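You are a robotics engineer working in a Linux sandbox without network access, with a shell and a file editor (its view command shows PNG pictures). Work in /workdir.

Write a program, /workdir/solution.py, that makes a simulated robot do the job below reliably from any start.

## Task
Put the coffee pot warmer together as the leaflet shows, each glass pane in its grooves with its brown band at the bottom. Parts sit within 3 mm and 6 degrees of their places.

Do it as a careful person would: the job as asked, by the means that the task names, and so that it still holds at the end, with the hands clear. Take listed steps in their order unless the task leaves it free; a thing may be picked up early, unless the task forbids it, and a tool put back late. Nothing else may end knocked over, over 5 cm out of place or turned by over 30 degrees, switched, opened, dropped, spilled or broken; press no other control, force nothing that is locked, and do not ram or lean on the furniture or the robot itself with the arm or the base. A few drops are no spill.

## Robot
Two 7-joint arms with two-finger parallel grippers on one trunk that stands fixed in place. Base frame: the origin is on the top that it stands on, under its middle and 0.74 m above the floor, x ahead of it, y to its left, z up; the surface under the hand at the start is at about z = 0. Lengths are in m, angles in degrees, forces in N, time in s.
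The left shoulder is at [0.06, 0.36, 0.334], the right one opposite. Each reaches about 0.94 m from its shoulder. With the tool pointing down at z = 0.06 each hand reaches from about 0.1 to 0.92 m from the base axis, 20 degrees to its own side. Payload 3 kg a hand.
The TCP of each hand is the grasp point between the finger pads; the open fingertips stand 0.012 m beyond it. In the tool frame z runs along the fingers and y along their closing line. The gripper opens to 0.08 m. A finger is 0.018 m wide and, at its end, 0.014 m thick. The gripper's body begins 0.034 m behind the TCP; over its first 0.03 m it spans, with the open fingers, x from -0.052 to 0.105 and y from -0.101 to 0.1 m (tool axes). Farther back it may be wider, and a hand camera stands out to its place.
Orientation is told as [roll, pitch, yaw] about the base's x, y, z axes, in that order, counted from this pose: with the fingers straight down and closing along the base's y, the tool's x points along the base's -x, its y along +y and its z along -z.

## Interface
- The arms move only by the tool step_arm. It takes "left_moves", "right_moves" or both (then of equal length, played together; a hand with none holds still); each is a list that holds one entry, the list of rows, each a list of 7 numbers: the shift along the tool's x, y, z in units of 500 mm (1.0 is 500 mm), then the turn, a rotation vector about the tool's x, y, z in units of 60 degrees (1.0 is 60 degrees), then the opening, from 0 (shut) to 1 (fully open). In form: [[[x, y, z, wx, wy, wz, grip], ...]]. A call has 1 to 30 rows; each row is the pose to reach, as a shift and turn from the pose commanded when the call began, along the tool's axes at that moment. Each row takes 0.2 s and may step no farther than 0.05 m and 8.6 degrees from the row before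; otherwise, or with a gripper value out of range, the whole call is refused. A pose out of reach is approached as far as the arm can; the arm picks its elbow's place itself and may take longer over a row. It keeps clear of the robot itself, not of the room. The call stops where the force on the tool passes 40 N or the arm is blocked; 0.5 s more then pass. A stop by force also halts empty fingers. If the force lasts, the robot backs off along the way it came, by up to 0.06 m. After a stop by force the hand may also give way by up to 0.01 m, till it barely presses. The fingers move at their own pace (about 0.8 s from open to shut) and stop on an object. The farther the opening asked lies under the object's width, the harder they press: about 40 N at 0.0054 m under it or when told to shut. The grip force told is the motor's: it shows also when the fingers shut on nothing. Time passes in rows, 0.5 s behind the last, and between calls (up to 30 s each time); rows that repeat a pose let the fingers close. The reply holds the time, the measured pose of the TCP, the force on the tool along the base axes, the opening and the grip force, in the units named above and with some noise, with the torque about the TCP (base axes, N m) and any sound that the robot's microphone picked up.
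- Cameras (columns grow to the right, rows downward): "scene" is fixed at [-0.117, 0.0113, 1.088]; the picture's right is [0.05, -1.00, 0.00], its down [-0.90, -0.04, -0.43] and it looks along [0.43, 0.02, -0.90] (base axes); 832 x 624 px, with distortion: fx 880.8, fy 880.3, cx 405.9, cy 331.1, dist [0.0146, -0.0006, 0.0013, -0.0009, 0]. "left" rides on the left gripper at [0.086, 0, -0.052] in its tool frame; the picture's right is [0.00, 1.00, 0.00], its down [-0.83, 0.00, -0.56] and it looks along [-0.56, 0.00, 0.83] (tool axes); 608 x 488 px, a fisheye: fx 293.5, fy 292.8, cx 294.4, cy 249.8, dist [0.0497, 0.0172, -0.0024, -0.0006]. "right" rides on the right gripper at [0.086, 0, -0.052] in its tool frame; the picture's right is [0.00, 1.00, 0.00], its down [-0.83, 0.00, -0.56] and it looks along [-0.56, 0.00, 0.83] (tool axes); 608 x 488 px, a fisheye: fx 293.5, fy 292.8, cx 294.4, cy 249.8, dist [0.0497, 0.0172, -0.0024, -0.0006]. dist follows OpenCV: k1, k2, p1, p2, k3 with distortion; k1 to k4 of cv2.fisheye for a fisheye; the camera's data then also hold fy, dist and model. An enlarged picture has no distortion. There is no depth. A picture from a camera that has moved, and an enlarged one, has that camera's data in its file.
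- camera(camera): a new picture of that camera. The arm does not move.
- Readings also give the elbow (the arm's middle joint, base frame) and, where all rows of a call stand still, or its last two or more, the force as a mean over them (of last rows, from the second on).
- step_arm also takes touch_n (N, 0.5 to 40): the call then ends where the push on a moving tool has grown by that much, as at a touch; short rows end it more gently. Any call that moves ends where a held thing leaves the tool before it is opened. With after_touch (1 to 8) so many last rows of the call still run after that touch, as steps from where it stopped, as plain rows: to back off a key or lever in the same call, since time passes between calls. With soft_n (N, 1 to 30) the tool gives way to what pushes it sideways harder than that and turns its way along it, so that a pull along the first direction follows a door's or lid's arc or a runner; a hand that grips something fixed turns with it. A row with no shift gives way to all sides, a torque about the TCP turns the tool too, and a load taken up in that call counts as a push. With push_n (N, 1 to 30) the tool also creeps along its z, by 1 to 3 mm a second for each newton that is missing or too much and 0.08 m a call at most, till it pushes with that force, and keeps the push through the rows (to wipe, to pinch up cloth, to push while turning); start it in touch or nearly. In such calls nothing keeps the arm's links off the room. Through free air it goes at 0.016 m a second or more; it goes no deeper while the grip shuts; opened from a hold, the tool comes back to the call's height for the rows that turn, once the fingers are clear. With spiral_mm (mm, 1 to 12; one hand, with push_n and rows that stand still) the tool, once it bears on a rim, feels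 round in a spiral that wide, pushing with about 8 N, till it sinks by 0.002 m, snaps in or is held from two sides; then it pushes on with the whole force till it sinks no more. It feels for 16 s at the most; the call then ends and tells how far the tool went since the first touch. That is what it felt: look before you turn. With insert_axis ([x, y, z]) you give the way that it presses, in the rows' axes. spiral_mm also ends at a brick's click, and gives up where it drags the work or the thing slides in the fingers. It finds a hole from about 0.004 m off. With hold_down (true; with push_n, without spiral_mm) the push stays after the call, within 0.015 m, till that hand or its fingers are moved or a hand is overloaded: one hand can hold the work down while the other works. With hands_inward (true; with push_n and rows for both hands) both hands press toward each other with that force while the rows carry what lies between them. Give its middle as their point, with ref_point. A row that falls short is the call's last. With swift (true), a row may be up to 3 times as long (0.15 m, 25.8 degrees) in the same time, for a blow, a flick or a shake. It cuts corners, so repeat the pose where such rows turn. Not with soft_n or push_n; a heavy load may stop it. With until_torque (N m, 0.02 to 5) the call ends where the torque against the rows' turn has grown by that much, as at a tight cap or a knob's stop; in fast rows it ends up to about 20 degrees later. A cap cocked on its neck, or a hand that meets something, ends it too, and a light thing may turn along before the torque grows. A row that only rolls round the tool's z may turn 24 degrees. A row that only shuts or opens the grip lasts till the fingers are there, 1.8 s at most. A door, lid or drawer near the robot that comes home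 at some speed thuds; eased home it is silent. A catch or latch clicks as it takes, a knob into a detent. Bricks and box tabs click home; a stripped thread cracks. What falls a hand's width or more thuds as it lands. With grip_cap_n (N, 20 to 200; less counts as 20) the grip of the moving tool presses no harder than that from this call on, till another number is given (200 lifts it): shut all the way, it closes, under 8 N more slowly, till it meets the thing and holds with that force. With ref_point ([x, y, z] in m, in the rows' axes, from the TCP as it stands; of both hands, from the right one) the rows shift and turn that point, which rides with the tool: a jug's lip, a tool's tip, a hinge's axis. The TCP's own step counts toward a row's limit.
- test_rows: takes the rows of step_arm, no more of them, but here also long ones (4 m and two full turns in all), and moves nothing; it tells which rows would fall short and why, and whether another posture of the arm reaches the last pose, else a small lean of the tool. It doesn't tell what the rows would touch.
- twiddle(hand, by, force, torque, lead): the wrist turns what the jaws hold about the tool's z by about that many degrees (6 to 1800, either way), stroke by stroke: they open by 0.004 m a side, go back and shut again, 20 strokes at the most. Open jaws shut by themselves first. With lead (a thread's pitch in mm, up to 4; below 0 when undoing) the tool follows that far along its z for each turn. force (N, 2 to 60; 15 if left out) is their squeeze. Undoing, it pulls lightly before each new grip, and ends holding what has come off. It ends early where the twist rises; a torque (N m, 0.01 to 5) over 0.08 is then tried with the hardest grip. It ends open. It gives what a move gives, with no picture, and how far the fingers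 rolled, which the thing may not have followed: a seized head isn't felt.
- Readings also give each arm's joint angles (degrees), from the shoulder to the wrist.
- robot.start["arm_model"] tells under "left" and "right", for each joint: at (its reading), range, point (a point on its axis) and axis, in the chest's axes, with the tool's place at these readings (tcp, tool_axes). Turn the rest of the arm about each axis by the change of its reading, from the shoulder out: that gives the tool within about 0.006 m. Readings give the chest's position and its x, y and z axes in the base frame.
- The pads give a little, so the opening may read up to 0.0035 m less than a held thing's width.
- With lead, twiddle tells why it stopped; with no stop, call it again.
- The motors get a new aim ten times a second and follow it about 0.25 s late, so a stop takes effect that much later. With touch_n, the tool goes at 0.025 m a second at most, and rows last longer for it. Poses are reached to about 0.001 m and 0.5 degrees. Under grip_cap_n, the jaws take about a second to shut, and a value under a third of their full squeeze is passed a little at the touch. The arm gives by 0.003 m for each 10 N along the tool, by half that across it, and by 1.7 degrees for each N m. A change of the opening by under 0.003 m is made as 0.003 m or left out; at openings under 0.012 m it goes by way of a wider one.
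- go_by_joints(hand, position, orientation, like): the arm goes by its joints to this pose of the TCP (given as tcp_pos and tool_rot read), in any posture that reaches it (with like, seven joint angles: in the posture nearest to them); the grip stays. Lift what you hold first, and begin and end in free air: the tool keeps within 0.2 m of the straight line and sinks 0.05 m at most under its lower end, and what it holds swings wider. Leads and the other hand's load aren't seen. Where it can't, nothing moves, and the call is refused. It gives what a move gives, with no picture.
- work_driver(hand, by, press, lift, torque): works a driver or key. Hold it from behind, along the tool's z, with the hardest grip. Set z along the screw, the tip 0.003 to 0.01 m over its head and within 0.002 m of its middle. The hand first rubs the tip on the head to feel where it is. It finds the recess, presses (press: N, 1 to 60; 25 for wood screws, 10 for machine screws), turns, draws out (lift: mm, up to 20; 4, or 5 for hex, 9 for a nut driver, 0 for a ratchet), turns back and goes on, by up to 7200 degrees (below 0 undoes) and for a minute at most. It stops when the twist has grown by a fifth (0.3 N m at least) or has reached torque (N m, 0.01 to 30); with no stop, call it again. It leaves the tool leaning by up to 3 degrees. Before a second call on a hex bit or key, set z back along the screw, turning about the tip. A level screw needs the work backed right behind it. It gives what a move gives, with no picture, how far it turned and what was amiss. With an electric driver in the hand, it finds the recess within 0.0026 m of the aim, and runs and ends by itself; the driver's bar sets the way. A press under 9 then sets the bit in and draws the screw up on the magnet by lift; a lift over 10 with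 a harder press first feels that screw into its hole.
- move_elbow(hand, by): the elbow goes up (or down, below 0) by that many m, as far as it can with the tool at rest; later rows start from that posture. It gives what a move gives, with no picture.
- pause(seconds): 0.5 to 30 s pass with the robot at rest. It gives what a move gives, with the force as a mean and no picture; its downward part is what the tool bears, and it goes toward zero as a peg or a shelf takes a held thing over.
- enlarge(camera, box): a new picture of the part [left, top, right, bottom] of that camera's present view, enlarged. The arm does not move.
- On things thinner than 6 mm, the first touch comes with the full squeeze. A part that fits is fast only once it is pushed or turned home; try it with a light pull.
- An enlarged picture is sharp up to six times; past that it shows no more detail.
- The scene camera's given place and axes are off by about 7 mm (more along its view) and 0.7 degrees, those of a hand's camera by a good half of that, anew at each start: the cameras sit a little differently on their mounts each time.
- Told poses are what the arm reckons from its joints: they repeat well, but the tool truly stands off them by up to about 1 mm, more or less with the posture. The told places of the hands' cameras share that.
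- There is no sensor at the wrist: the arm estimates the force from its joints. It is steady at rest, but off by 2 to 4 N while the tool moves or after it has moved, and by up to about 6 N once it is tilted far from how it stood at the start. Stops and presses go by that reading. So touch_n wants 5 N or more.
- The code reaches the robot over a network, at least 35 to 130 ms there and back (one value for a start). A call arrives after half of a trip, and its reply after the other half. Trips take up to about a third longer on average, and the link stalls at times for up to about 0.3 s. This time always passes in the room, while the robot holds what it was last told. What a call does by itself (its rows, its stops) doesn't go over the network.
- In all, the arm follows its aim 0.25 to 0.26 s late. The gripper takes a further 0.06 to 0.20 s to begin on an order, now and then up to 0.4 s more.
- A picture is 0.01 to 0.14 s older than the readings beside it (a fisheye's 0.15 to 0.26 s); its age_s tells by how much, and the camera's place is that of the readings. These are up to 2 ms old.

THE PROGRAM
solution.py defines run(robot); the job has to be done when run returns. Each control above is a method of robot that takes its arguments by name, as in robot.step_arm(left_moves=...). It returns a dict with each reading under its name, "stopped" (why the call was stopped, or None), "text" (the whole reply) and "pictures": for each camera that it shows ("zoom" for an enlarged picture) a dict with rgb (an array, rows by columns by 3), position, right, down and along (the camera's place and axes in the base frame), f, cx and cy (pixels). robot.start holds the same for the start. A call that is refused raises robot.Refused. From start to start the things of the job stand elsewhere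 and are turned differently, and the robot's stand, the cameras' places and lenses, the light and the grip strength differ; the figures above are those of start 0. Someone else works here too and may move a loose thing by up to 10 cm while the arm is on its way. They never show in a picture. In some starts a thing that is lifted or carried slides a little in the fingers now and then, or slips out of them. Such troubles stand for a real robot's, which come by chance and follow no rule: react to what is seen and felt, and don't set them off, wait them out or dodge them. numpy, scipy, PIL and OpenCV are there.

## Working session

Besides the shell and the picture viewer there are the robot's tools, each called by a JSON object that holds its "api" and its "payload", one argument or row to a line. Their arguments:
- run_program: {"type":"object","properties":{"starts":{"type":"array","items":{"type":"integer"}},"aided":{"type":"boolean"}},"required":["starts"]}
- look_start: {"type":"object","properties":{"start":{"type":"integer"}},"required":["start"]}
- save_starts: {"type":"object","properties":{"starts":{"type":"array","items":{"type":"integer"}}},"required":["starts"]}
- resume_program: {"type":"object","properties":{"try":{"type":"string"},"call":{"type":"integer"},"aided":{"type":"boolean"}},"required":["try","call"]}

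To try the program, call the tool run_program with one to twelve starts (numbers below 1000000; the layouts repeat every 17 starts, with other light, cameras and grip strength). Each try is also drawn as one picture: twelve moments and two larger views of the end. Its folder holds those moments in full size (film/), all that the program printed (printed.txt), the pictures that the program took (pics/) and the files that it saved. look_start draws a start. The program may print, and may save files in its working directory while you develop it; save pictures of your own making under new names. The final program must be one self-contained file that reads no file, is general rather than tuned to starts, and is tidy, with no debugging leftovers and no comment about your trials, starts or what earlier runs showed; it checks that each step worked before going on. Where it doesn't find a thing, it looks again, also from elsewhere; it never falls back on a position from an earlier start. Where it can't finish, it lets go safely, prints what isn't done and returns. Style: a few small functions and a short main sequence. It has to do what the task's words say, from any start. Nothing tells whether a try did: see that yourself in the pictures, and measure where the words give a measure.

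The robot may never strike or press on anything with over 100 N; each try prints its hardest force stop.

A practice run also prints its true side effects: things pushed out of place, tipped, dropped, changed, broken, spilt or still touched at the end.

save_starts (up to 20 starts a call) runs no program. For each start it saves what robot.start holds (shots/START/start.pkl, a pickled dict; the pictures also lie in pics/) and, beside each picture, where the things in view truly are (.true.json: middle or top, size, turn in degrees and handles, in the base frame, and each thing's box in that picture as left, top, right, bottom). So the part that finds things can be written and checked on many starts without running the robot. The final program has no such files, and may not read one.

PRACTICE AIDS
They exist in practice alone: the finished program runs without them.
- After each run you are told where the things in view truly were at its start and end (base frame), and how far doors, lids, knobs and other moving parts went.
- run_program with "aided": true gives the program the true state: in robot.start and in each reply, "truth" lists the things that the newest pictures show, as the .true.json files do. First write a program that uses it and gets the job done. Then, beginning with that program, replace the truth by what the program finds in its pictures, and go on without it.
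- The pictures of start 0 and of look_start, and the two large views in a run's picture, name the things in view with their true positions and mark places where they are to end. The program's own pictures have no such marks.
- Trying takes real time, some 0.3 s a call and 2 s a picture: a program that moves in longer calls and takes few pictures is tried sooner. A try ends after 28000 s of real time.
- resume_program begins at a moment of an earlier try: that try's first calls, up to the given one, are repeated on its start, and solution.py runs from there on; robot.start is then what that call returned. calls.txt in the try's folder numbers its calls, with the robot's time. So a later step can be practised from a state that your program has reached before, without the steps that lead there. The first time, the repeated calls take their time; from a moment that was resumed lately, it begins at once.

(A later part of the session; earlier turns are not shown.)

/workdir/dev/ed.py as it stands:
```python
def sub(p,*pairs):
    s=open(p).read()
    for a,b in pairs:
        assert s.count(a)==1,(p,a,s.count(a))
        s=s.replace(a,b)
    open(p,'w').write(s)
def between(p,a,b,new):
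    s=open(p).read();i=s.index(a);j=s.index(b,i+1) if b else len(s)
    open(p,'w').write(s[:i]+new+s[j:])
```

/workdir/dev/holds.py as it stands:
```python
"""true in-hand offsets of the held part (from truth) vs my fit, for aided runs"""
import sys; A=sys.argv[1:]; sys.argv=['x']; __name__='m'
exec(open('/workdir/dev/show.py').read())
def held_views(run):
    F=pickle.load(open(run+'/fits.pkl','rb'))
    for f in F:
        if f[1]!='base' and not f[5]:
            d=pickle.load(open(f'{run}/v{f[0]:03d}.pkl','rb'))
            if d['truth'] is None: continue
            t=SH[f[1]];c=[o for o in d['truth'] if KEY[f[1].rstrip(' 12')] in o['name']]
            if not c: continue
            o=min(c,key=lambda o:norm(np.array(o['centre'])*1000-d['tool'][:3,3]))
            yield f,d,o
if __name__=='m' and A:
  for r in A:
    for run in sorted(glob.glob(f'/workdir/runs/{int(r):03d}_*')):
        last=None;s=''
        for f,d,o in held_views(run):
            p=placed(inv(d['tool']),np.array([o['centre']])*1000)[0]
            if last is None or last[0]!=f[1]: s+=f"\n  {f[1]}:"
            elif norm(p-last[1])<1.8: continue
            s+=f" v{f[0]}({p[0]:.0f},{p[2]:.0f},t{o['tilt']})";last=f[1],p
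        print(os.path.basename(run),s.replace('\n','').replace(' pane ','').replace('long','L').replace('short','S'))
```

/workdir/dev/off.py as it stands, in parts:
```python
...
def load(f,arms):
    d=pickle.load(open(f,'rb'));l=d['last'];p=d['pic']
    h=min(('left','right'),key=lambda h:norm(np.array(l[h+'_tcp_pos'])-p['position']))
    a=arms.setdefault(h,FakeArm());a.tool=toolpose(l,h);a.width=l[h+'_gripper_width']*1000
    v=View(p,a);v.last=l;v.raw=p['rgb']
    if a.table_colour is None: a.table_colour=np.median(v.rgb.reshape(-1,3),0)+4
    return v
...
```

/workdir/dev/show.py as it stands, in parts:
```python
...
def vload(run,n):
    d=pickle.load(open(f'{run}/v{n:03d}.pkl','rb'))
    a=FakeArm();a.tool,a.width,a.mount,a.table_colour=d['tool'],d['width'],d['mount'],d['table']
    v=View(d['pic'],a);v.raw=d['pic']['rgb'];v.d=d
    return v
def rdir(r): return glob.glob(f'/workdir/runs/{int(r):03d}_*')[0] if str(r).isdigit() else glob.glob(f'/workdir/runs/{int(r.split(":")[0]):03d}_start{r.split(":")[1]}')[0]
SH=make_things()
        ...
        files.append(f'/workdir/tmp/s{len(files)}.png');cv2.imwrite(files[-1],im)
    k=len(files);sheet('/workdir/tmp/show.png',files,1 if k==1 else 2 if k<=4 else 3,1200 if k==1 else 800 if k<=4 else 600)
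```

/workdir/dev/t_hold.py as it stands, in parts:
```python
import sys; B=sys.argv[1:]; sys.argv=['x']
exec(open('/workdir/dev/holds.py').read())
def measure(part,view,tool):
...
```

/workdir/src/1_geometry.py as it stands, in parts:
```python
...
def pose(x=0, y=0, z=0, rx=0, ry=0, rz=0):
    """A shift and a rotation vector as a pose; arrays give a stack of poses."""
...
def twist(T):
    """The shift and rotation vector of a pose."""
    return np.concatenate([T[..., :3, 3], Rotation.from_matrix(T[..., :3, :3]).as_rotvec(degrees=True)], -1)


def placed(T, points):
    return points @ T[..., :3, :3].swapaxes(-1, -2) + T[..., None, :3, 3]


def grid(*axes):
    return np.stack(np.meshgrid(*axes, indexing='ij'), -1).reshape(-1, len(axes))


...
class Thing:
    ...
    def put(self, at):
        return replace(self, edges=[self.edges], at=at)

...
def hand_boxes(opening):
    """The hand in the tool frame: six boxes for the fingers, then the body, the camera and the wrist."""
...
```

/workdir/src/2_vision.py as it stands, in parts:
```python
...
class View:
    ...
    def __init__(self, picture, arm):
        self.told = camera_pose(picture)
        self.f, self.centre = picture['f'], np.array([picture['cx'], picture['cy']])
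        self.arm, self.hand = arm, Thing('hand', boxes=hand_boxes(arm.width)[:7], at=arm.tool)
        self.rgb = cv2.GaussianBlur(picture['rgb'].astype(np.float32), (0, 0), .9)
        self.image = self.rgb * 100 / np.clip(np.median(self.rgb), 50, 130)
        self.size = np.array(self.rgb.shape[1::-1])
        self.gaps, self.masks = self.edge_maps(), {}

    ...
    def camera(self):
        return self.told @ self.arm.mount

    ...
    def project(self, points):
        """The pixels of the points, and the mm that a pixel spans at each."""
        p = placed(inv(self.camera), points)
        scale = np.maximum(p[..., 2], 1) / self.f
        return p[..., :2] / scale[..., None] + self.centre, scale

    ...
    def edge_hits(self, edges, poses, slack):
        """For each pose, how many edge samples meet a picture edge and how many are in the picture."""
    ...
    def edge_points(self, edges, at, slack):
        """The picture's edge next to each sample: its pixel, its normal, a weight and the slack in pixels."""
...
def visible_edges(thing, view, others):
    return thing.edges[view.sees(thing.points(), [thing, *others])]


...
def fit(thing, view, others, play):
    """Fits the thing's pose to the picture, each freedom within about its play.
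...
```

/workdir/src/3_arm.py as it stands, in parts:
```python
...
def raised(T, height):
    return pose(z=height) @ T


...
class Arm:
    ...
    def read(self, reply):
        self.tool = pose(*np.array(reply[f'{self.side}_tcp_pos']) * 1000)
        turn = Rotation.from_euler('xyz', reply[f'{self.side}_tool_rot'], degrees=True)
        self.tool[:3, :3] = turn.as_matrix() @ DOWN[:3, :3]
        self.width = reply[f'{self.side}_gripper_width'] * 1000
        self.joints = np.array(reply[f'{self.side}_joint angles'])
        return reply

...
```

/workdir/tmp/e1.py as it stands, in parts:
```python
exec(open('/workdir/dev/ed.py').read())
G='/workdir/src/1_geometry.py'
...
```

View /workdir/runs/013_start7/film.png

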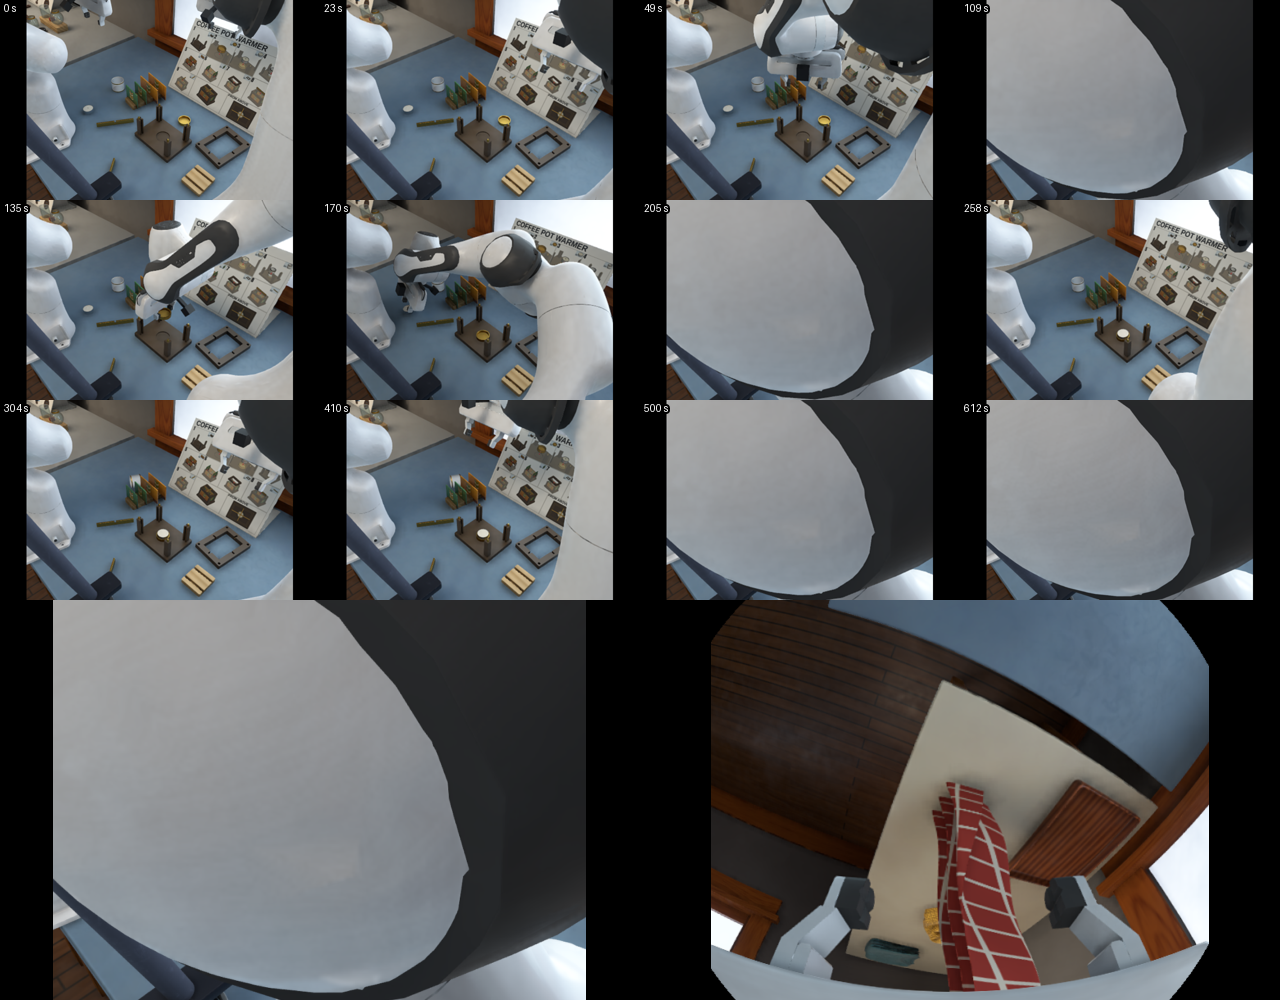

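```bash
cd /workdir; export OMP_NUM_THREADS=1; cat > tmp/c1.py <<'EOF'
import sys; sys.argv=['x']
exec(open('/workdir/dev/holds.py').read())
ims=[]
for r,ns in (('13:5',(42,43,44,55,60)),('13:6',(32,37,44,48)),('13:0',(30,48)),('13:1',(56,)),('13:3',(34,64)),('13:4',(32,47)),('13:2',(36,43))):
    run=rdir(r);F=pickle.load(open(run+'/fits.pkl','rb'))
    for n in ns:
        f=[f for f in F if f[0]==n and 'pane' in f[1]][0];v=vload(run,n);v.arm.mount=f[6];t=SH[f[1]];x=t.edges[:,0].max()
        c=placed(f[3],np.array([[x,0,68],[-x,0,68]]));c=c[norm(c-v.camera[:3,3],axis=1).argmin()]
        u,w=v.project(c[None])[0][0].astype(int)
        im=cv2.resize(np.pad(v.raw,((200,200),(200,200),(0,0)))[w+200-125:w+200+45,u+200-25:u+200+25,::-1],None,fx=3.5,fy=3.5,interpolation=cv2.INTER_CUBIC)
        cv2.putText(im,f'{r} v{n}',(2,20),0,.6,(0,255,255),1);ims.append(im)
cv2.imwrite('/workdir/tmp/show.png',np.vstack([np.hstack(ims[:9]),np.hstack(ims[9:18])]))
EOF
python tmp/c1.py
```

```text
(no output)
```

View /workdir/tmp/show.png

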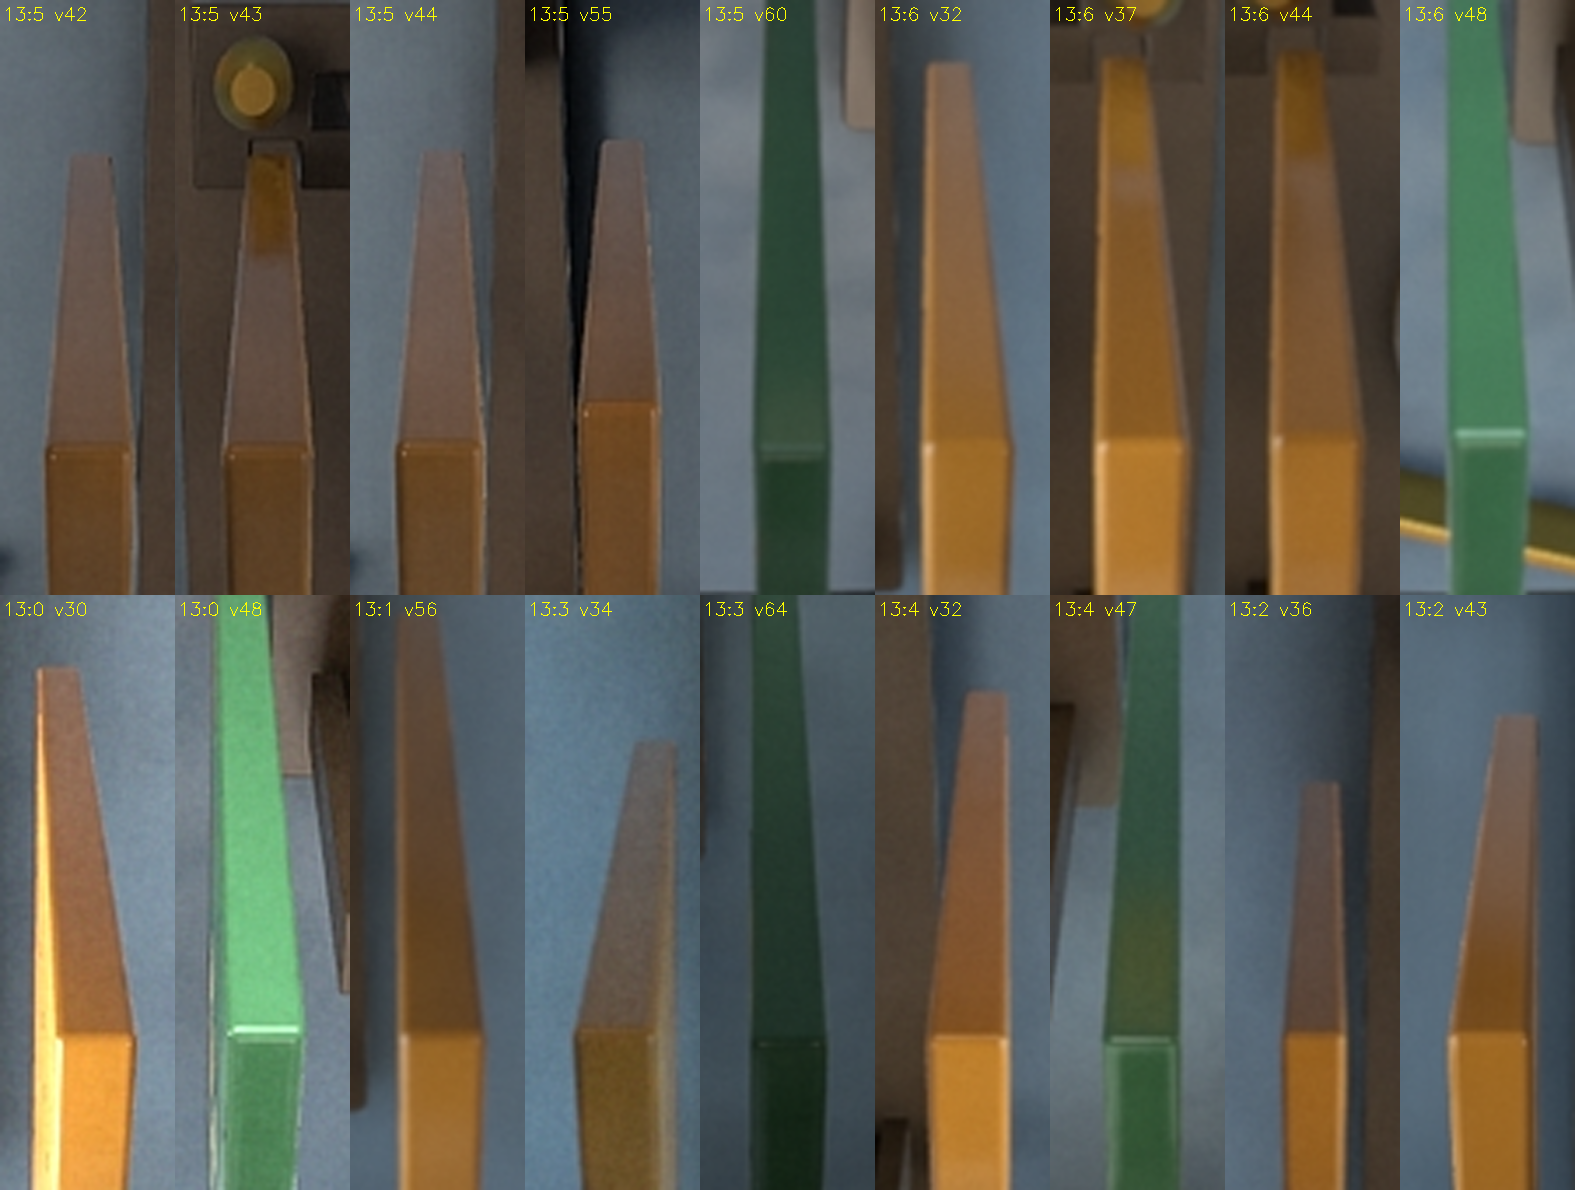

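```bash
cd /workdir; export OMP_NUM_THREADS=1; cat > dev/t_hold.py <<'EOF'
import sys; B=sys.argv[1:]; sys.argv=['x']
exec(open('/workdir/dev/holds.py').read())
def measure(part,view,tool,sil):
    """prototype"""
    cross = replace(part, edges=[part.edges[abs(part.edges[:, 4]) > .5]])
    edges = visible_edges(cross, view, [])
    x, drop, ry = grid(np.arange(-5, 5.1, .5), np.arange(-4, 20, .5), np.arange(-8, 8.1, 1)).T
    poses = raised(tool @ pose(x, ry=ry) @ inv(tool) @ part.at, -drop)
    e=edges[np.linspace(0, len(edges) - 1, min(60,len(edges))).astype(int)]
    hits,count=view.edge_hits(e,poses,.7)
    score=hits/len(e)-.02*abs(x)-.004*abs(drop)-.1*abs(ry)**.5
    k=score.argmax()
    rz=.001 if part.tubes else .3
    if sil:
        row=view.project(placed(poses[k],edges[:,:3]))[0][:,1]
        cross=replace(part,edges=[edges[(row<row.min()+5)|(row>row.max()-5)]])
    at,s1=fit(cross.put(poses[k]),view,[],(1,.3,1,.01,.01,.01))
    at,s2=fit(part.put(at),view,[],(.001,1,.001,.3,.001,rz))
    return at,s1,s2,(x[k],drop[k],ry[k])
for r in B[1:]:
    run=rdir(r);seen=set();last=None
    for f,d,o in held_views(run):
        if f[0] in seen or B[0] not in f[1]: continue
        seen.add(f[0]);v=vload(run,f[0]);v.arm.mount=f[6];tool=d['tool']
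        if last is None or last[0]!=f[1]: last=(f[1],inv(tool)@f[2]);print('--',r,f[1])
        part=SH[f[1]].put(tool@last[1]);t0=time.time()
        at,s1,s2,k=measure(part,v,tool,0);at2,s3,s4,_=measure(part,v,tool,1)
        mid=placed(at,np.array([[0,0,part.edges[:,2].max()/2]]))[0]
        print(f'v{f[0]} {s1:.2f} {s2:.2f}',np.array(k),twist(inv(part.at)@at)[:3],'sil',twist(inv(at)@at2)[[0,2]],f'{s3:.2f} ez',(mid-np.array(o['centre'])*1000).round(1)[2],o['tilt'],'h%.0f'%at[2,3])
EOF
python dev/t_hold.py pane 13:6 13:5 13:0 13:3 | sed 's/  */ /g'
```

```text
-- 13:6 long pane 1
v32 0.55 0.85 [0. 0. 0.] [ 0.18 0.11 -0.09] sil [0.14 0.02] 0.59 ez 0.0 0 h118
v33 0.42 0.83 [0. 0. 0.] [ 0.36 0.5 -0.07] sil [0.16 0.01] 0.57 ez -0.5 0 h90
v34 0.56 0.86 [0. 0. 0.] [-0.07 0.42 -0.04] sil [0.18 0. ] 0.58 ez -0.0 1 h119
v35 0.55 0.84 [0. 0. 0.] [-0.05 0.49 0.03] sil [ 0.26 -0.02] 0.55 ez -0.3 0 h89
v36 0.57 0.87 [ 0. -0.5 0. ] [0.1 0.49 0.43] sil [0.16 0.02] 0.55 ez 0.3 0 h118
v37 0.57 0.85 [0. 0. 0.] [ 0.04 0.72 -0.19] sil [ 0.21 -0. ] 0.56 ez 0.0 0 h89
v38 0.61 0.88 [ 0. -0.5 0. ] [-0.22 0.3 0.3 ] sil [0.12 0.01] 0.57 ez 0.5 0 h118
v39 0.53 0.84 [0. 0. 0.] [ 0.09 0.21 -0.07] sil [ 0.3 -0.01] 0.55 ez 0.3 0 h88
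-- 13:6 long pane 2
v43 0.60 0.83 [0. 0. 0.] [ 0.18 0.33 -0.07] sil [0.11 0. ] 0.54 ez 0.2 0 h117
v44 0.52 0.81 [-0.5 0. 0. ] [ 0.92 0.41 -0.2 ] sil [-0.07 -0. ] 0.51 ez 0.2 0 h89
-- 13:6 short pane 1
v48 0.62 0.77 [-0.5 0. 0. ] [ 0.71 -1.01 0.31] sil [-0.12 -0.02] 0.55 ez -0.4 0 h119
v49 0.48 0.73 [-0.5 -0.5 0. ] [ 0.57 -0.64 0.36] sil [-0.02 -0.01] 0.58 ez 0.3 0 h89
-- 13:5 long pane 1
v42 0.38 0.72 [ 0.5 -2.5 0. ] [0.05 0.78 2.14] sil [ 0.03 -0. ] 0.48 ez 2.3 0 h120
v43 0.33 0.78 [0.5 0. 0. ] [-0.43 1. -0.23] sil [-0.2 0.03] 0.49 ez 0.2 0 h90
v44 0.41 0.77 [-0.5 0.5 0. ] [ 0.21 0.97 -0.46] sil [ 0.25 -0.03] 0.50 ez -0.1 0 h118
v45 0.55 0.83 [0. 0. 0.] [ 0.19 0.92 -0.26] sil [ 0.18 -0.02] 0.55 ez 0.5 0 h90
v46 0.36 0.70 [ 1. -3. 0.] [-0.53 1.22 2.78] sil [ 0.08 -0.01] 0.47 ez 3.5 0 h121
v47 0.54 0.82 [-0.5 0.5 0. ] [ 0.42 0.86 -0.59] sil [ 0.21 -0.02] 0.54 ez -0.3 0 h90
-- 13:5 long pane 2
v51 0.45 0.81 [ 0. -0.5 0. ] [0.25 0.66 0.47] sil [-0.21 0.02] 0.52 ez -0.5 0 h118
v52 0.49 0.81 [ 0. -0.5 0. ] [-0.03 0.77 0.56] sil [-0.16 0.01] 0.54 ez -0.4 0 h90
v53 0.45 0.80 [ 0. -0.5 0. ] [0.02 0.72 0.43] sil [-0.1 0.01] 0.56 ez -0.8 0 h118
v54 0.56 0.81 [0. 6.5 0. ] [ 0.11 0.87 -6.48] sil [-0.11 0.02] 0.52 ez -1.1 1 h82
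v55 0.48 0.80 [0. 6. 0.] [ 0.33 0.88 -6.35] sil [-0.28 0.04] 0.54 ez -0.8 1 h111
v56 0.48 0.80 [0. 6. 0.] [ 0.23 1.04 -6.1 ] sil [-0.28 0.05] 0.50 ez -0.3 1 h89
-- 13:5 short pane 1
v60 0.48 0.74 [ 0. -0.5 0. ] [ 0.67 -0.26 0.44] sil [-0.13 -0.07] 0.57 ez -0.1 0 h118
v61 0.59 0.71 [-1. 0. 0.] [ 0.68 -0.13 0.16] sil [-0.12 -0.05] 0.58 ez 0.5 1 h89
-- 13:5 short pane 2
v65 0.61 0.84 [0.5 0. 0. ] [-0.9 0.18 0.24] sil [-0.15 -0.02] 0.60 ez -0.2 0 h119
v66 0.57 0.82 [1. 0. 0.] [-1.07 0.17 -0.14] sil [-0.18 -0.03] 0.60 ez -0.0 0 h89
-- 13:0 long pane 1
v30 0.67 0.76 [0. 0.5 0. ] [ 0.16 0.37 -0.25] sil [-0.06 -0. ] 0.59 ez -0.5 0 h119
v31 0.46 0.74 [ 0.5 -0.5 0. ] [-1.14 0.6 0.44] sil [-0.02 0. ] 0.58 ez -0.1 0 h89
v32 0.67 0.71 [0. 0.5 0. ] [-0.12 0.73 -0.15] sil [-0.02 -0. ] 0.59 ez -0.1 0 h118
v33 0.58 0.76 [0. 0. 0.] [ 0.08 0.61 -0.23] sil [-0.75 0.23] 0.59 ez -0.0 1 h91
v34 0.58 0.74 [ 0. -0.5 3. ] [-3.26 0.6 0.55] sil [0.13 0.05] 0.59 ez 0.2 4 h119
v35 0.48 0.61 [-1.5 -2. 0. ] [1.31 0.71 2.31] sil [ 0.71 -0.19] 0.43 ez 2.4 1 h93
v36 0.50 0.77 [ 1. -3. 2.] [-3.3 0.59 3.35] sil [-0.23 -0.05] 0.59 ez 3.3 2 h123
v37 0.51 0.61 [-2. -1. 0.] [2.21 0.63 0.89] sil [ 0.32 -0.09] 0.41 ez 1.0 1 h92
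v38 0.61 0.76 [ 0.5 -1.5 3. ] [-3.65 0.57 1.26] sil [-0.07 -0.04] 0.59 ez 1.5 2 h121
v39 0.56 0.73 [ 0.5 -1. 3. ] [-3.87 0.69 1.36] sil [0.25 0.05] 0.57 ez 1.5 0 h91
-- 13:0 long pane 2
v43 0.63 0.67 [-0.5 1.5 0. ] [ 0.36 0.61 -0.99] sil [0.16 0. ] 0.60 ez 0.3 0 h117
v44 0.48 0.69 [-0.5 1. 0. ] [ 0.3 0.7 -0.89] sil [ 0.38 -0.04] 0.54 ez 0.3 0 h89
-- 13:0 short pane 1
v48 0.67 0.67 [-0.5 0. 0. ] [ 0.83 0.31 -0.15] sil [0.01 0. ] 0.57 ez -0.4 0 h118
v49 0.64 0.71 [-0.5 0. 0. ] [ 0.77 0.74 -0.17] sil [-0. -0.] 0.54 ez -0.6 0 h89
-- 13:0 short pane 2
v53 0.48 0.73 [ 1. -0.5 0. ] [-1.25 -0.2 0.64] sil [0.07 0. ] 0.55 ez -0.4 0 h119
v54 0.51 0.73 [1. 0. 0.] [-1.1 -0.3 -0.02] sil [0.05 0. ] 0.58 ez 0.2 0 h89
-- 13:3 long pane 1
v34 0.38 0.70 [0. 0. 0.] [-0.06 -0.86 0.09] sil [0. 0.] 0.38 ez -0.3 0 h119
v35 0.51 0.70 [ 0.5 -1. 0. ] [ 0.41 -0.49 0.95] sil [0. 0.] 0.51 ez 0.6 0 h94
v36 0.42 0.69 [0. 1. 0.] [-0.03 -0.61 -0.19] sil [0. 0.01] 0.42 ez -0.6 0 h121
v37 0.45 0.72 [0. 0. 0.] [ 0.08 -0.7 0.23] sil [0. 0.] 0.45 ez -0.2 1 h93
v38 0.41 0.69 [ 0. -0.5 0. ] [ 0.51 -0.48 1.44] sil [0. 0.] 0.41 ez 1.5 1 h123
v39 0.52 0.71 [0. 0. 0.] [ 0.12 -0.48 0.6 ] sil [0. 0.] 0.52 ez 0.7 1 h95
-- 13:3 long pane 2
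v43 0.51 0.75 [0.5 0.5 0. ] [-0.61 0.24 0.52] sil [-0. 0.01] 0.51 ez -0.5 0 h118
v44 0.28 0.70 [-1. 4.5 0. ] [ 0.24 0.64 -5.01] sil [-0.23 2.62] 0.33 ez -5.7 0 h87
v45 0.37 0.73 [0. 2. 0.] [-0.27 0.39 -1.26] sil [-0.2 0.58] 0.52 ez -1.6 0 h119
v46 0.33 0.69 [0. 2. 0.] [-0.27 0.54 -1.48] sil [-0.04 0.12] 0.46 ez -2.2 0 h89
v47 0.55 0.73 [0.5 0. 0. ] [-0.47 0.57 -0.24] sil [-0. 0.] 0.55 ez -0.9 0 h119
v48 0.39 0.70 [0.5 1.5 0. ] [-0.15 0.54 -1.7 ] sil [-0.11 0.34] 0.47 ez -2.2 0 h89
v49 0.31 0.73 [0.5 1.5 0. ] [-0.28 0.58 -1.7 ] sil [-0.37 1.22] 0.51 ez -2.4 0 h118
v50 0.33 0.69 [0.5 1. 0. ] [-0.41 0.54 -0.99] sil [-0.03 0.07] 0.43 ez -1.7 0 h89
v51 0.54 0.74 [0.5 0.5 0. ] [-0.48 0.5 -0.21] sil [-0. 0.] 0.54 ez -1.2 0 h119
v52 0.33 0.73 [0.5 1.5 0. ] [-0.63 0.78 0.13] sil [ 0.13 -1.74] 0.34 ez -0.2 0 h92
v53 0.44 0.71 [0.5 1. 0. ] [-0.91 0.4 0.04] sil [ 0.16 -0.46] 0.55 ez 0.1 0 h121
v54 0.27 0.68 [-1. 3.5 0. ] [ 0.76 0.54 -3.55] sil [-0.55 1.55] 0.41 ez -4.0 0 h87
v55 0.25 0.71 [0. 2.5 0. ] [-0.34 0.35 -2.29] sil [-0.26 1.52] 0.46 ez -3.0 0 h117
v56 0.45 0.72 [0. 1.5 0. ] [-0.11 0.48 -0.61] sil [-0. 0.01] 0.45 ez -0.9 0 h89
v57 0.28 0.69 [0. 2.5 0. ] [-0.26 0.67 -3.22] sil [-0.29 2.34] 0.49 ez -4.1 0 h116
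v58 0.34 0.71 [0.5 0.5 0. ] [-0.44 0.49 -0.87] sil [-0. 0.] 0.45 ez -1.5 0 h90
v59 0.37 0.73 [0.5 1.5 0. ] [-0.27 0.49 -1.25] sil [-0.3 0.9] 0.52 ez -1.1 0 h119
v60 0.32 0.71 [0. 2.5 0. ] [-0.17 0.34 -1.44] sil [-0.05 0.14] 0.42 ez -1.5 0 h88
-- 13:3 short pane 1
v64 0.47 0.79 [ 1.5 -0.5 0. ] [-0.9 0.22 0.88] sil [ 0.01 -0. ] 0.59 ez 0.2 0 h119
v65 0.52 0.66 [ 1. -0.5 0. ] [-1.07 -0.14 0.54] sil [ 0.13 -0. ] 0.56 ez -0.2 0 h90
-- 13:3 short pane 2
v69 0.55 0.75 [ 2. -1. 0.] [-2.16 0.5 1.1 ] sil [0.22 0.01] 0.58 ez 0.1 0 h118
v70 0.54 0.74 [ 2. -0.5 0. ] [-2.28 0.63 0.72] sil [0.21 0.01] 0.59 ez -0.6 0 h88
```

```bash
cd /workdir; export OMP_NUM_THREADS=1; cat > tmp/c1.py <<'EOF'
import sys; sys.argv=['x']
exec(open('/workdir/dev/holds.py').read())
ims=[]
for r,ns in (('13:5',(42,43,44,46,51,60)),('13:3',(34,38,43,44,49,54,57,64)),('13:1',(56,)),('13:4',(32,47)),('13:2',(36,))):
    run=rdir(r);F=pickle.load(open(run+'/fits.pkl','rb'))
    for n in ns:
        f=[f for f in F if f[0]==n and 'pane' in f[1]][0];v=vload(run,n);v.arm.mount=f[6];t=SH[f[1]];x=t.edges[:,0].max()
        c=placed(f[2],np.array([[x,0,68],[-x,0,68]]));c=c[norm(c-v.camera[:3,3],axis=1).argmax()]
        u,w=v.project(c[None])[0][0].astype(int)
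        im=cv2.resize(np.pad(v.raw,((200,200),(200,200),(0,0)))[w+200-50:w+200+35,u+200-17:u+200+17,::-1],None,fx=5,fy=5,interpolation=cv2.INTER_CUBIC)
        cv2.putText(im,f'{r} v{n}',(2,20),0,.6,(0,255,255),1);ims.append(im)
cv2.imwrite('/workdir/tmp/show.png',np.vstack([np.hstack(ims[:9]),np.hstack(ims[9:18])]))
EOF
python tmp/c1.py
```

```text
(no output)
```

View /workdir/tmp/show.png

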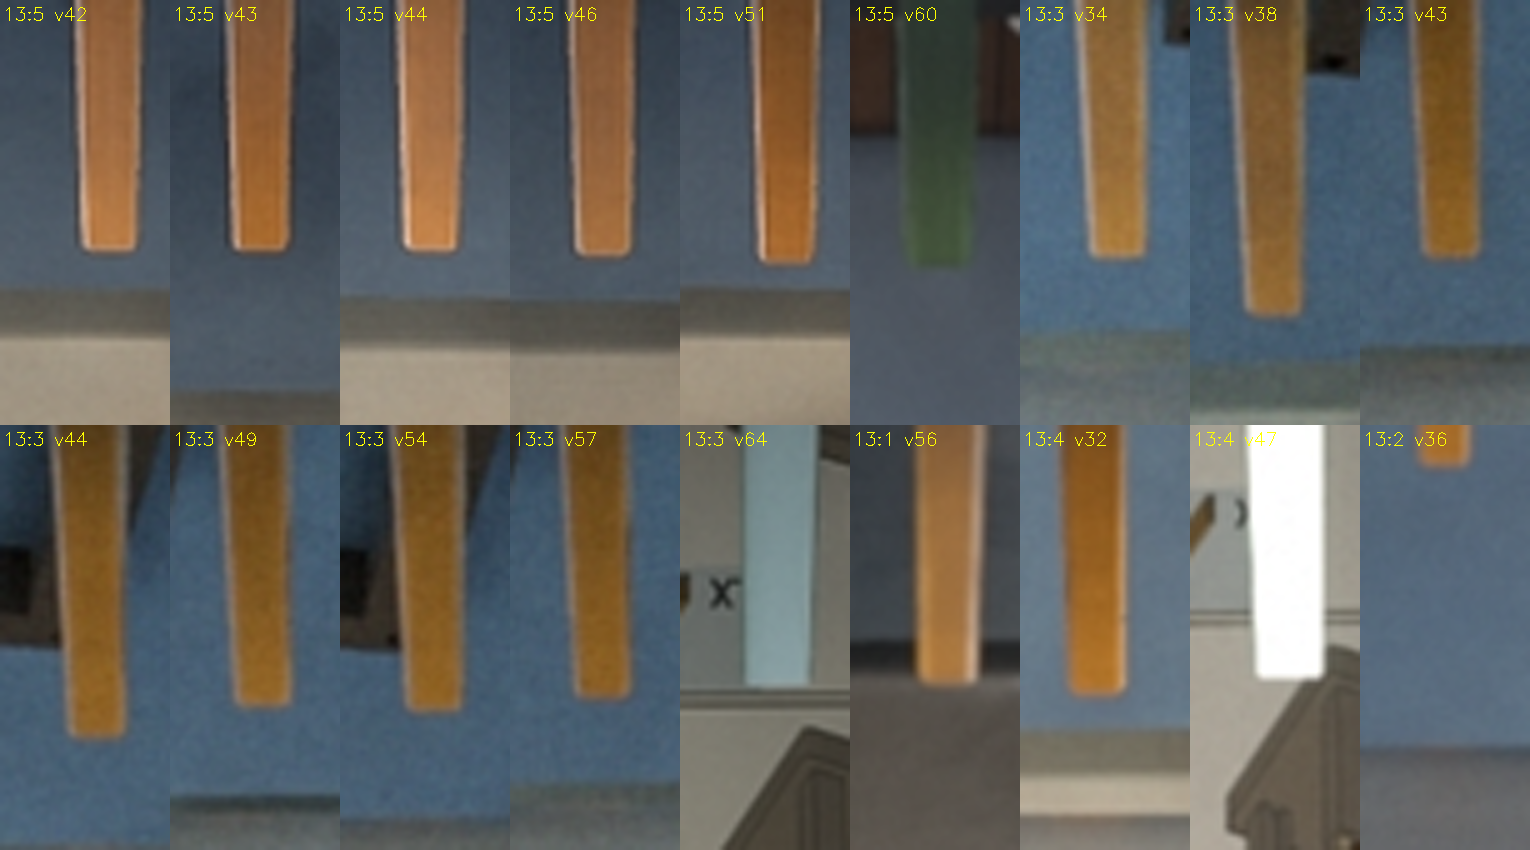

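```bash
cd /workdir; export OMP_NUM_THREADS=1; cat > tmp/c2.py <<'EOF'
import sys; sys.argv=['x']
exec(open('/workdir/dev/holds.py').read())
for r,ns in (('13:5',(42,43,44,46)),('13:3',(34,43,44,49,54))):
    run=rdir(r);F=pickle.load(open(run+'/fits.pkl','rb'));first={}
    for f in F:
        if 'pane' in f[1] and not f[5] and f[1] not in first: first[f[1]]=inv(vload(run,f[0]).d['tool'])@f[2]
    for n in ns:
        f=[f for f in F if f[0]==n and 'pane' in f[1] and not f[5]][0];v=vload(run,n);v.arm.mount=f[6];t=SH[f[1]].put(v.d['tool']@first[f[1]])
        e=visible_edges(t,v,[]);e=e[abs(e[:,4])>.5];s=''
        for c in np.unique(e[:,[0,2]].round(),axis=0):
            k=e[(e[:,[0,2]].round()==c).all(1)]
            found,normal,w,sp=v.edge_points(k,t.at,.7);uv,sc=v.project(placed(t.at,k[:,:3]))
            s+=f"{c} n{len(k)} hit{v.edge_hits(k,t.at[None],.7)[0][0]:.1f} w{w.mean():.2f} off{np.median((found-uv)[:,1]*sc):.2f} | "
        print(r,n,s)
EOF
python tmp/c2.py
```

```text
13:5 42 [-61.   0.] n8 hit7.6 w0.55 off0.50 | [-61.  68.] n8 hit8.0 w0.77 off0.02 | [61. 68.] n8 hit6.4 w0.92 off-0.21 | 
13:5 43 [-61.   0.] n8 hit7.9 w0.66 off0.52 | [-61.  68.] n8 hit7.9 w0.75 off-0.10 | [61. 68.] n8 hit5.4 w0.76 off-0.47 | 
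13:5 44 [-61.   0.] n8 hit6.9 w0.58 off0.40 | [-61.  68.] n8 hit7.8 w0.73 off-0.16 | [61. 68.] n8 hit5.9 w0.82 off-0.39 | 
13:5 46 [-61.   0.] n8 hit7.5 w0.66 off0.07 | [-61.  68.] n8 hit7.5 w0.67 off-0.42 | [61. 68.] n8 hit5.4 w0.88 off-0.21 | 
13:3 34 [61.  0.] n8 hit7.4 w0.72 off0.09 | [61. 68.] n8 hit6.7 w0.68 off0.06 | 
13:3 43 [-61.   0.] n8 hit4.2 w0.59 off-0.64 | [-61.  68.] n8 hit6.9 w0.71 off-0.34 | 
13:3 44 [-61.   0.] n8 hit6.2 w0.46 off-0.20 | [-61.  68.] n8 hit3.7 w0.42 off-0.30 | 
13:3 49 [-61.   0.] n8 hit2.6 w0.42 off-0.89 | [-61.  68.] n8 hit5.1 w0.51 off-0.19 | 
13:3 54 [-61.   0.] n8 hit5.6 w0.64 off-0.30 | [-61.  68.] n8 hit6.3 w0.60 off-0.51 | 
```

```bash
cd /workdir; export OMP_NUM_THREADS=1; python - <<'EOF'
exec(open('/workdir/dev/ed.py').read())
sub('/workdir/src/2_vision.py',("hand_boxes(arm.width)[:7]","hand_boxes(arm.width)[:6]"))
sub('/workdir/dev/t_hold.py',
("""    e=edges[np.linspace(0, len(edges) - 1, min(60,len(edges))).astype(int)]
    hits,count=view.edge_hits(e,poses,.7)
    score=hits/len(e)-.02*abs(x)-.004*abs(drop)-.1*abs(ry)**.5
""","""    e=visible_edges(part,view,[]);e=e[abs(e[:,0])>e[:,0].max()-24]
    hits=np.concatenate([view.edge_hits(e,p,.7)[0] for p in np.array_split(poses,8)])
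    score=hits-abs(x)**.5-abs(drop)**.5-2.5*abs(ry)**.5
"""),
("""    if sil:
        row=view.project(placed(poses[k],edges[:,:3]))[0][:,1]
        cross=replace(part,edges=[edges[(row<row.min()+5)|(row>row.max()-5)]])
    at,s1=fit(cross.put(poses[k]),view,[],(1,.3,1,.01,.01,.01))
""","""    at,s1=fit(cross.put(poses[k]),view,[],(1,.3,1,.01,.01,.01))
"""),
(""";at2,s3,s4,_=measure(part,v,tool,1)""",""),
("""'sil',twist(inv(at)@at2)[[0,2]],f'{s3:.2f} ez'""","""f'{time.time()-t0:.1f}s ez'"""))
EOF
python dev/t_hold.py pane 13:5 13:0 13:3 13:1 13:2 13:4| sed 's/  */ /g' > tmp/o.txt; awk '/^--/{printf "\n%s:", $0; next}{printf " %s", $0}' tmp/o.txt | sed -E 's/ [0-9.]+s ez/ ez/g; s/ h[0-9]+//g' | cut -c1-700
```

```text
-- 13:5 long pane 1: v42 0.48 0.77 [0. 0. 0.] [ 0.24 0.82 -0.31] ez -0.1 0 v43 0.48 0.80 [0. 0. 0.] [ 0.21 0.96 -0.52] ez -0.1 0 v44 0.41 0.77 [-0.5 0.5 0. ] [ 0.21 0.97 -0.46] ez -0.1 0 v45 0.55 0.83 [0. 0. 0.] [ 0.19 0.92 -0.26] ez 0.5 0 v46 0.41 0.80 [0. 0. 0.] [-0.01 1.28 -0.2 ] ez 0.5 0 v47 0.54 0.82 [-0.5 0.5 0. ] [ 0.42 0.86 -0.59] ez -0.3 0
-- 13:5 long pane 2: v51 0.45 0.81 [-0.5 0. 0. ] [0.26 0.66 0.46] ez -0.5 0 v52 0.49 0.81 [ 0. -0.5 0. ] [-0.03 0.77 0.56] ez -0.4 0 v53 0.45 0.80 [0. 0. 0.] [0.03 0.72 0.42] ez -0.8 0 v54 0.56 0.81 [0. 6.5 0. ] [ 0.11 0.87 -6.48] ez -1.1 1 v55 0.48 0.80 [0. 6. 0.] [ 0.33 0.88 -6.35] ez -0.8 1 v56 0.48 0.80 [-0.5 6. 0. ] [ 0.24 1.04 -6.11] ez -0.3 1
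-- 13:5 short pane 1: v60 0.48 0.74 [-0.5 0. 0. ] [ 0.7 -0.26 0.42] ez -0.1 0 v61 0.59 0.71 [-1. 0. 0.] [ 0.68 -0.13 0.16] ez 0.5 1
-- 13:5 short pane 2: v65 0.61 0.84 [0.5 0. 0. ] [-0.9 0.18 0.24] ez -0.2 0 v66 0.57 0.82 [1. 0. 0.] [-1.07 0.17 -0.14] ez -0.0 0
-- 13:0 long pane 1: v30 0.67 0.76 [0. 0. 0.] [ 0.15 0.37 -0.24] ez -0.4 0 v31 0.64 0.76 [ 1.5 -1.5 1. ] [-2.62 0.62 1.56] ez 1.1 0 v32 0.47 0.69 [ 4.5 -4. 3. ] [-8.49 0.85 4.69] ez 4.7 0 v33 0.50 0.71 [ 4.5 -4. 3. ] [-8.31 0.73 4.63] ez 4.9 1 v34 0.43 0.72 [ 2. -2. 4.] [-6.53 0.65 2.5 ] ez 2.2 4 v35 0.46 0.72 [ 4. -4. 5.] [-9.78 0.83 4.74] ez 4.4 1 v36 0.61 0.76 [0. 0. 3.] [-2.9 0.57 -0.04] ez -0.1 2 v37 0.61 0.70 [ 5. -4. 6.] [-12.03 0.81 5.25] ez 4.8 1 v38 0.44 0.72 [ 2. -2. 5.] [-8.43 0.61 2.92] ez 2.9 2 v39 0.45 0.73 [ 0. -3.5 7. ] [-7.4 0.8 4.05] ez 3.9 0
-- 13:0 long pane 2: v43 0.45 0.71 [ 4.5 -3.5 3. ] [-8.1 0.72 3.98] ez 5.2 0 v44 0.64 0.69 [ 5. -4. 3.] [-8.2 0.79 4.09] ez 5.3 0
-- 13:0 short pane 1: v48 0.67 0.67 [-1. 0. 0.] [ 0.84 0.31 -0.16] ez -0.4 0 v49 0.64 0.64 [ 5. -3. 2.] [-7.41 0.72 3.52] ez 3.1 0
-- 13:0 short pane 2: v53 0.48 0.74 [0.5 0. 0. ] [-1.23 -0.19 0.62] ez -0.4 0 v54 0.50 0.72 [0. 0.5 0. ] [-1.06 -0.3 -0.05] ez 0.1 0
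-- 13:3 long pane 1: v34 0.16 0.51 [-5. 11.5 0. ] [ -5.09 -0.41 -11.76] ez -12.1 0 v35 0.44 0.70 [-2.5 3. -2. ] [-4.23 -0.31 -2.42] ez -2.7 0 v36 0.40 0.65 [-3. 3.5 -2. ] [-5.19 -0.29 -3.06] ez -3.4 0 v37 0.31 0.65 [-4. 8.5 0. ] [-3.75 -0.46 -8.87] ez -9.2 1 v38 0.43 0.67 [-2. 4.5 1. ] [-0.29 -0.44 -4.26] ez -4.1 1 v39 0.46 0.70 [-2.5 3. -2. ] [-4.54 -0.38 -2.72] ez -2.6 1
-- 13:3 long pane 2: v43 0.39 0.68 [-3.5 12.5 2. ] [ 1.27 -0.11 -12.01] ez -13.0 0 v44 0.24 0.57 [-5. 15.5 1. ] [ 4.18 0.45 -16.23] ez -16.9 0 v45 0.44 0.67 [-4. 14. 2.] [ 1.54 0. -13.7 ] ez -14.0 0 v46 0.39 0.66 [-4. 12.5 2. ] [ 0.9 0.31 -11.97] ez -12.7 0 v47 0.45 0.64 [-3. 4.5 -3. ] [ 5.79 0.34 -3.75] ez -4.5 0 v48 0.19 0.62 [-3.5 13.5 1. ] [ 1.97 0.25 -13.47] ez -14.0 0 v49 0.30 0.58 [-4. 9.5 -2. ] [ 6.26 0.28 -9.45] ez -10.2 0 v50 0.41 0.67 [-2.5 4. -3. ] [ 5.44 0.22 -3.46] ez -4.2 0 v51 0.45 0.66 [-2.5 4. -3. ] [ 5.71 0.28 -3.55] ez -4.6 0 v52 0.54 0.60 [-4. 6. -5.] [10.12 0.57 -6.23] ez -6.6 0 v53 0.45 0.65 [-2.5 4. -3. ] [ 5.45 0.12 -3.75] ez -3.7 0 v54 0.27 0.57 [-4. 13. 1.] [ 3.34 
-- 13:3 short pane 1: v64 0.53 0.80 [ 1. 0. -1.] [-0.3 0.22 0.48] ez -0.2 0 v65 0.52 0.66 [0.5 0. 0. ] [-1.04 -0.14 0.52] ez -0.2 0
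-- 13:3 short pane 2: v69 0.46 0.73 [0.5 1. 0. ] [-1.42 0.46 -0.07] ez -1.1 0 v70 0.39 0.63 [-3. 6.5 0. ] [ 3.19 0.38 -6.36] ez -7.7 0
-- 13:1 long pane 1: v56 0.65 0.88 [0. 0. 0.] [ 0.11 -0.1 0.28] ez 0.1 0 v57 0.62 0.84 [-0.5 0. 0. ] [ 0.36 -0.24 -0.02] ez 0.3 0 v58 0.58 0.87 [-0.5 0. 0. ] [ 0.43 -0.22 -0.12] ez -0.3 1 v59 0.63 0.83 [ 0. -0.5 0. ] [0.16 0.06 0.55] ez 0.1 0 v60 0.65 0.86 [0. 0. 0.] [ 0.14 -0.09 -0.03] ez 0.2 0 v61 0.62 0.83 [0. 0. 0.] [ 0.06 -0.02 -0.02] ez 0.7 0 v62 0.66 0.86 [-0.5 0. 0. ] [ 0.32 -0.27 0.24] ez -0.2 0 v63 0.63 0.83 [-0.5 0. 0. ] [ 0.45 -0.01 0.15] ez 0.1 0 v64 0.66 0.87 [-0.5 0. 0. ] [ 0.45 -0.15 0.02] ez 0.6 0 v65 0.61 0.82 [-0.5 0.5 0. ] [0.09 0.04 0.03] ez 0.4 0 v66 0.62 0.87 [0. 0. 0.] [ 0.08 -0.14 -0.08] ez -0.3 0 v67 0.63 0.84 [-0.5 0. 0. ] [ 0.48 -0.51 0.1 ] ez -0.2 0 v68 0.66 0.89
-- 13:2 long pane 1: v36 0.43 0.79 [-0.5 15.5 0. ] [ 0.17 0.15 -15.32] ez 0.8 0 v37 0.45 0.75 [ 0. 15.5 0. ] [ 0.76 0.11 -15.55] ez -0.1 1 v38 0.36 0.80 [ 0. 16. 0.] [ 0.39 0.24 -15.58] ez -0.1 1 v39 0.42 0.75 [-0.5 15.5 0. ] [ 0.09 0.14 -15.48] ez 0.6 1
-- 13:2 long pane 2: v43 0.55 0.78 [0. 0. 0.] [-0.15 -0.34 -0.25] ez 0.2 0 v44 0.47 0.75 [0. 0. 0.] [ 0.16 -0.37 -0.2 ] ez 0.3 0
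-- 13:2 short pane 1: v48 0.44 0.58 [-5. 3. -2.] [ 7.46 0.35 -3.41] ez -3.3 0 v49 0.32 0.61 [-5. 6. 0.] [ 4.08 0.51 -4.85] ez -4.7 0 v50 0.47 0.64 [-5. 7. 2.] [ 2.5 0.34 -6.59] ez -6.6 0 v51 0.40 0.63 [-5. 3.5 -2. ] [ 6.42 0.54 -3.03] ez -3.0 0
-- 13:2 short pane 2: v55 0.59 0.84 [-0.5 0. 0. ] [ 0.62 -0.6 -0.13] ez -0.0 1 v56 0.59 0.76 [-0.5 0.5 0. ] [ 0.82 -0.48 -0.43] ez -0.2 0
-- 13:4 long pane 1: v32 0.51 0.83 [ 0.5 -1. 0. ] [-0. -0.62 0.91] ez -0.2 0 v33 0.48 0.88 [ 0. -0.5 0. ] [-0.19 -0.51 0.64] ez 0.4 0
-- 13:4 long pane 2: v37 0.65 0.88 [0.5 0. 0. ] [-0.13 -0.54 0.04] ez 0.1 0 v38 0.57 0.84 [0. 0. 0.] [ 0.25 -0.4 0.11] ez -0.4 1
-- 13:4 short pane 1: v42 0.60 0.79 [-2. 0. 0.] [-1.82 0.18 0.48] ez 0.2 0 v43 0.61 0.79 [-2. -0.5 0. ] [-1.69 0.24 0.75] ez 0.3 1
-- 13:4 short pane 2: v47 0.64 0.83 [-0.5 0.5 0. ] [ 0.18 0.6 -0.19] ez -0.1 0 v48 0.55 0.78 [0. 0. 0.] [0.13 0.68 0.12] ez 0.4 0 v49 0.63 0.84 [-1. 0.5 0. ] [0.4 0.65 0.1 ] ez 0.4 0 v50 0.60 0.78 [0. 0. 0.] [0.16 0.35 0.13] ez -0.5 0 v51 0.63 0.84 [-0.5 0. 0. ] [0.26 0.44 0.04] ez 0.1 0 v52 0.63 0.78 [0. 0. 0.] [0.15 0.68 0.17] ez -0.3 0 v53 0.63 0.85 [-1. 0.5 0. ] [ 0.44 0.63 -0.06] ez 0.2 0 v54 0.51 0.80 [0. 0. 0.] [0.04 0.63 0.28] ez 0.3 0 v55 0.64 0.84 [-0.5 0.5 0. ] [ 0.23 0.34 -0.16] ez -0.6 0 v56 0.56 0.78 [-1.5 1. 0. ] [0.43 0.84 0.08] ez -0.3 0 v57 0.64 0.85 [-0.5 0. 0. ] [0.41 0.48 0.26] ez 0.6 0 v58 0.59 0.79 [-1. 0.5 0. ] [0.37 0.84 0.12] ez -0.3 0 v59 0.66 0.83 [-0.5 0. 0. ] [0
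```

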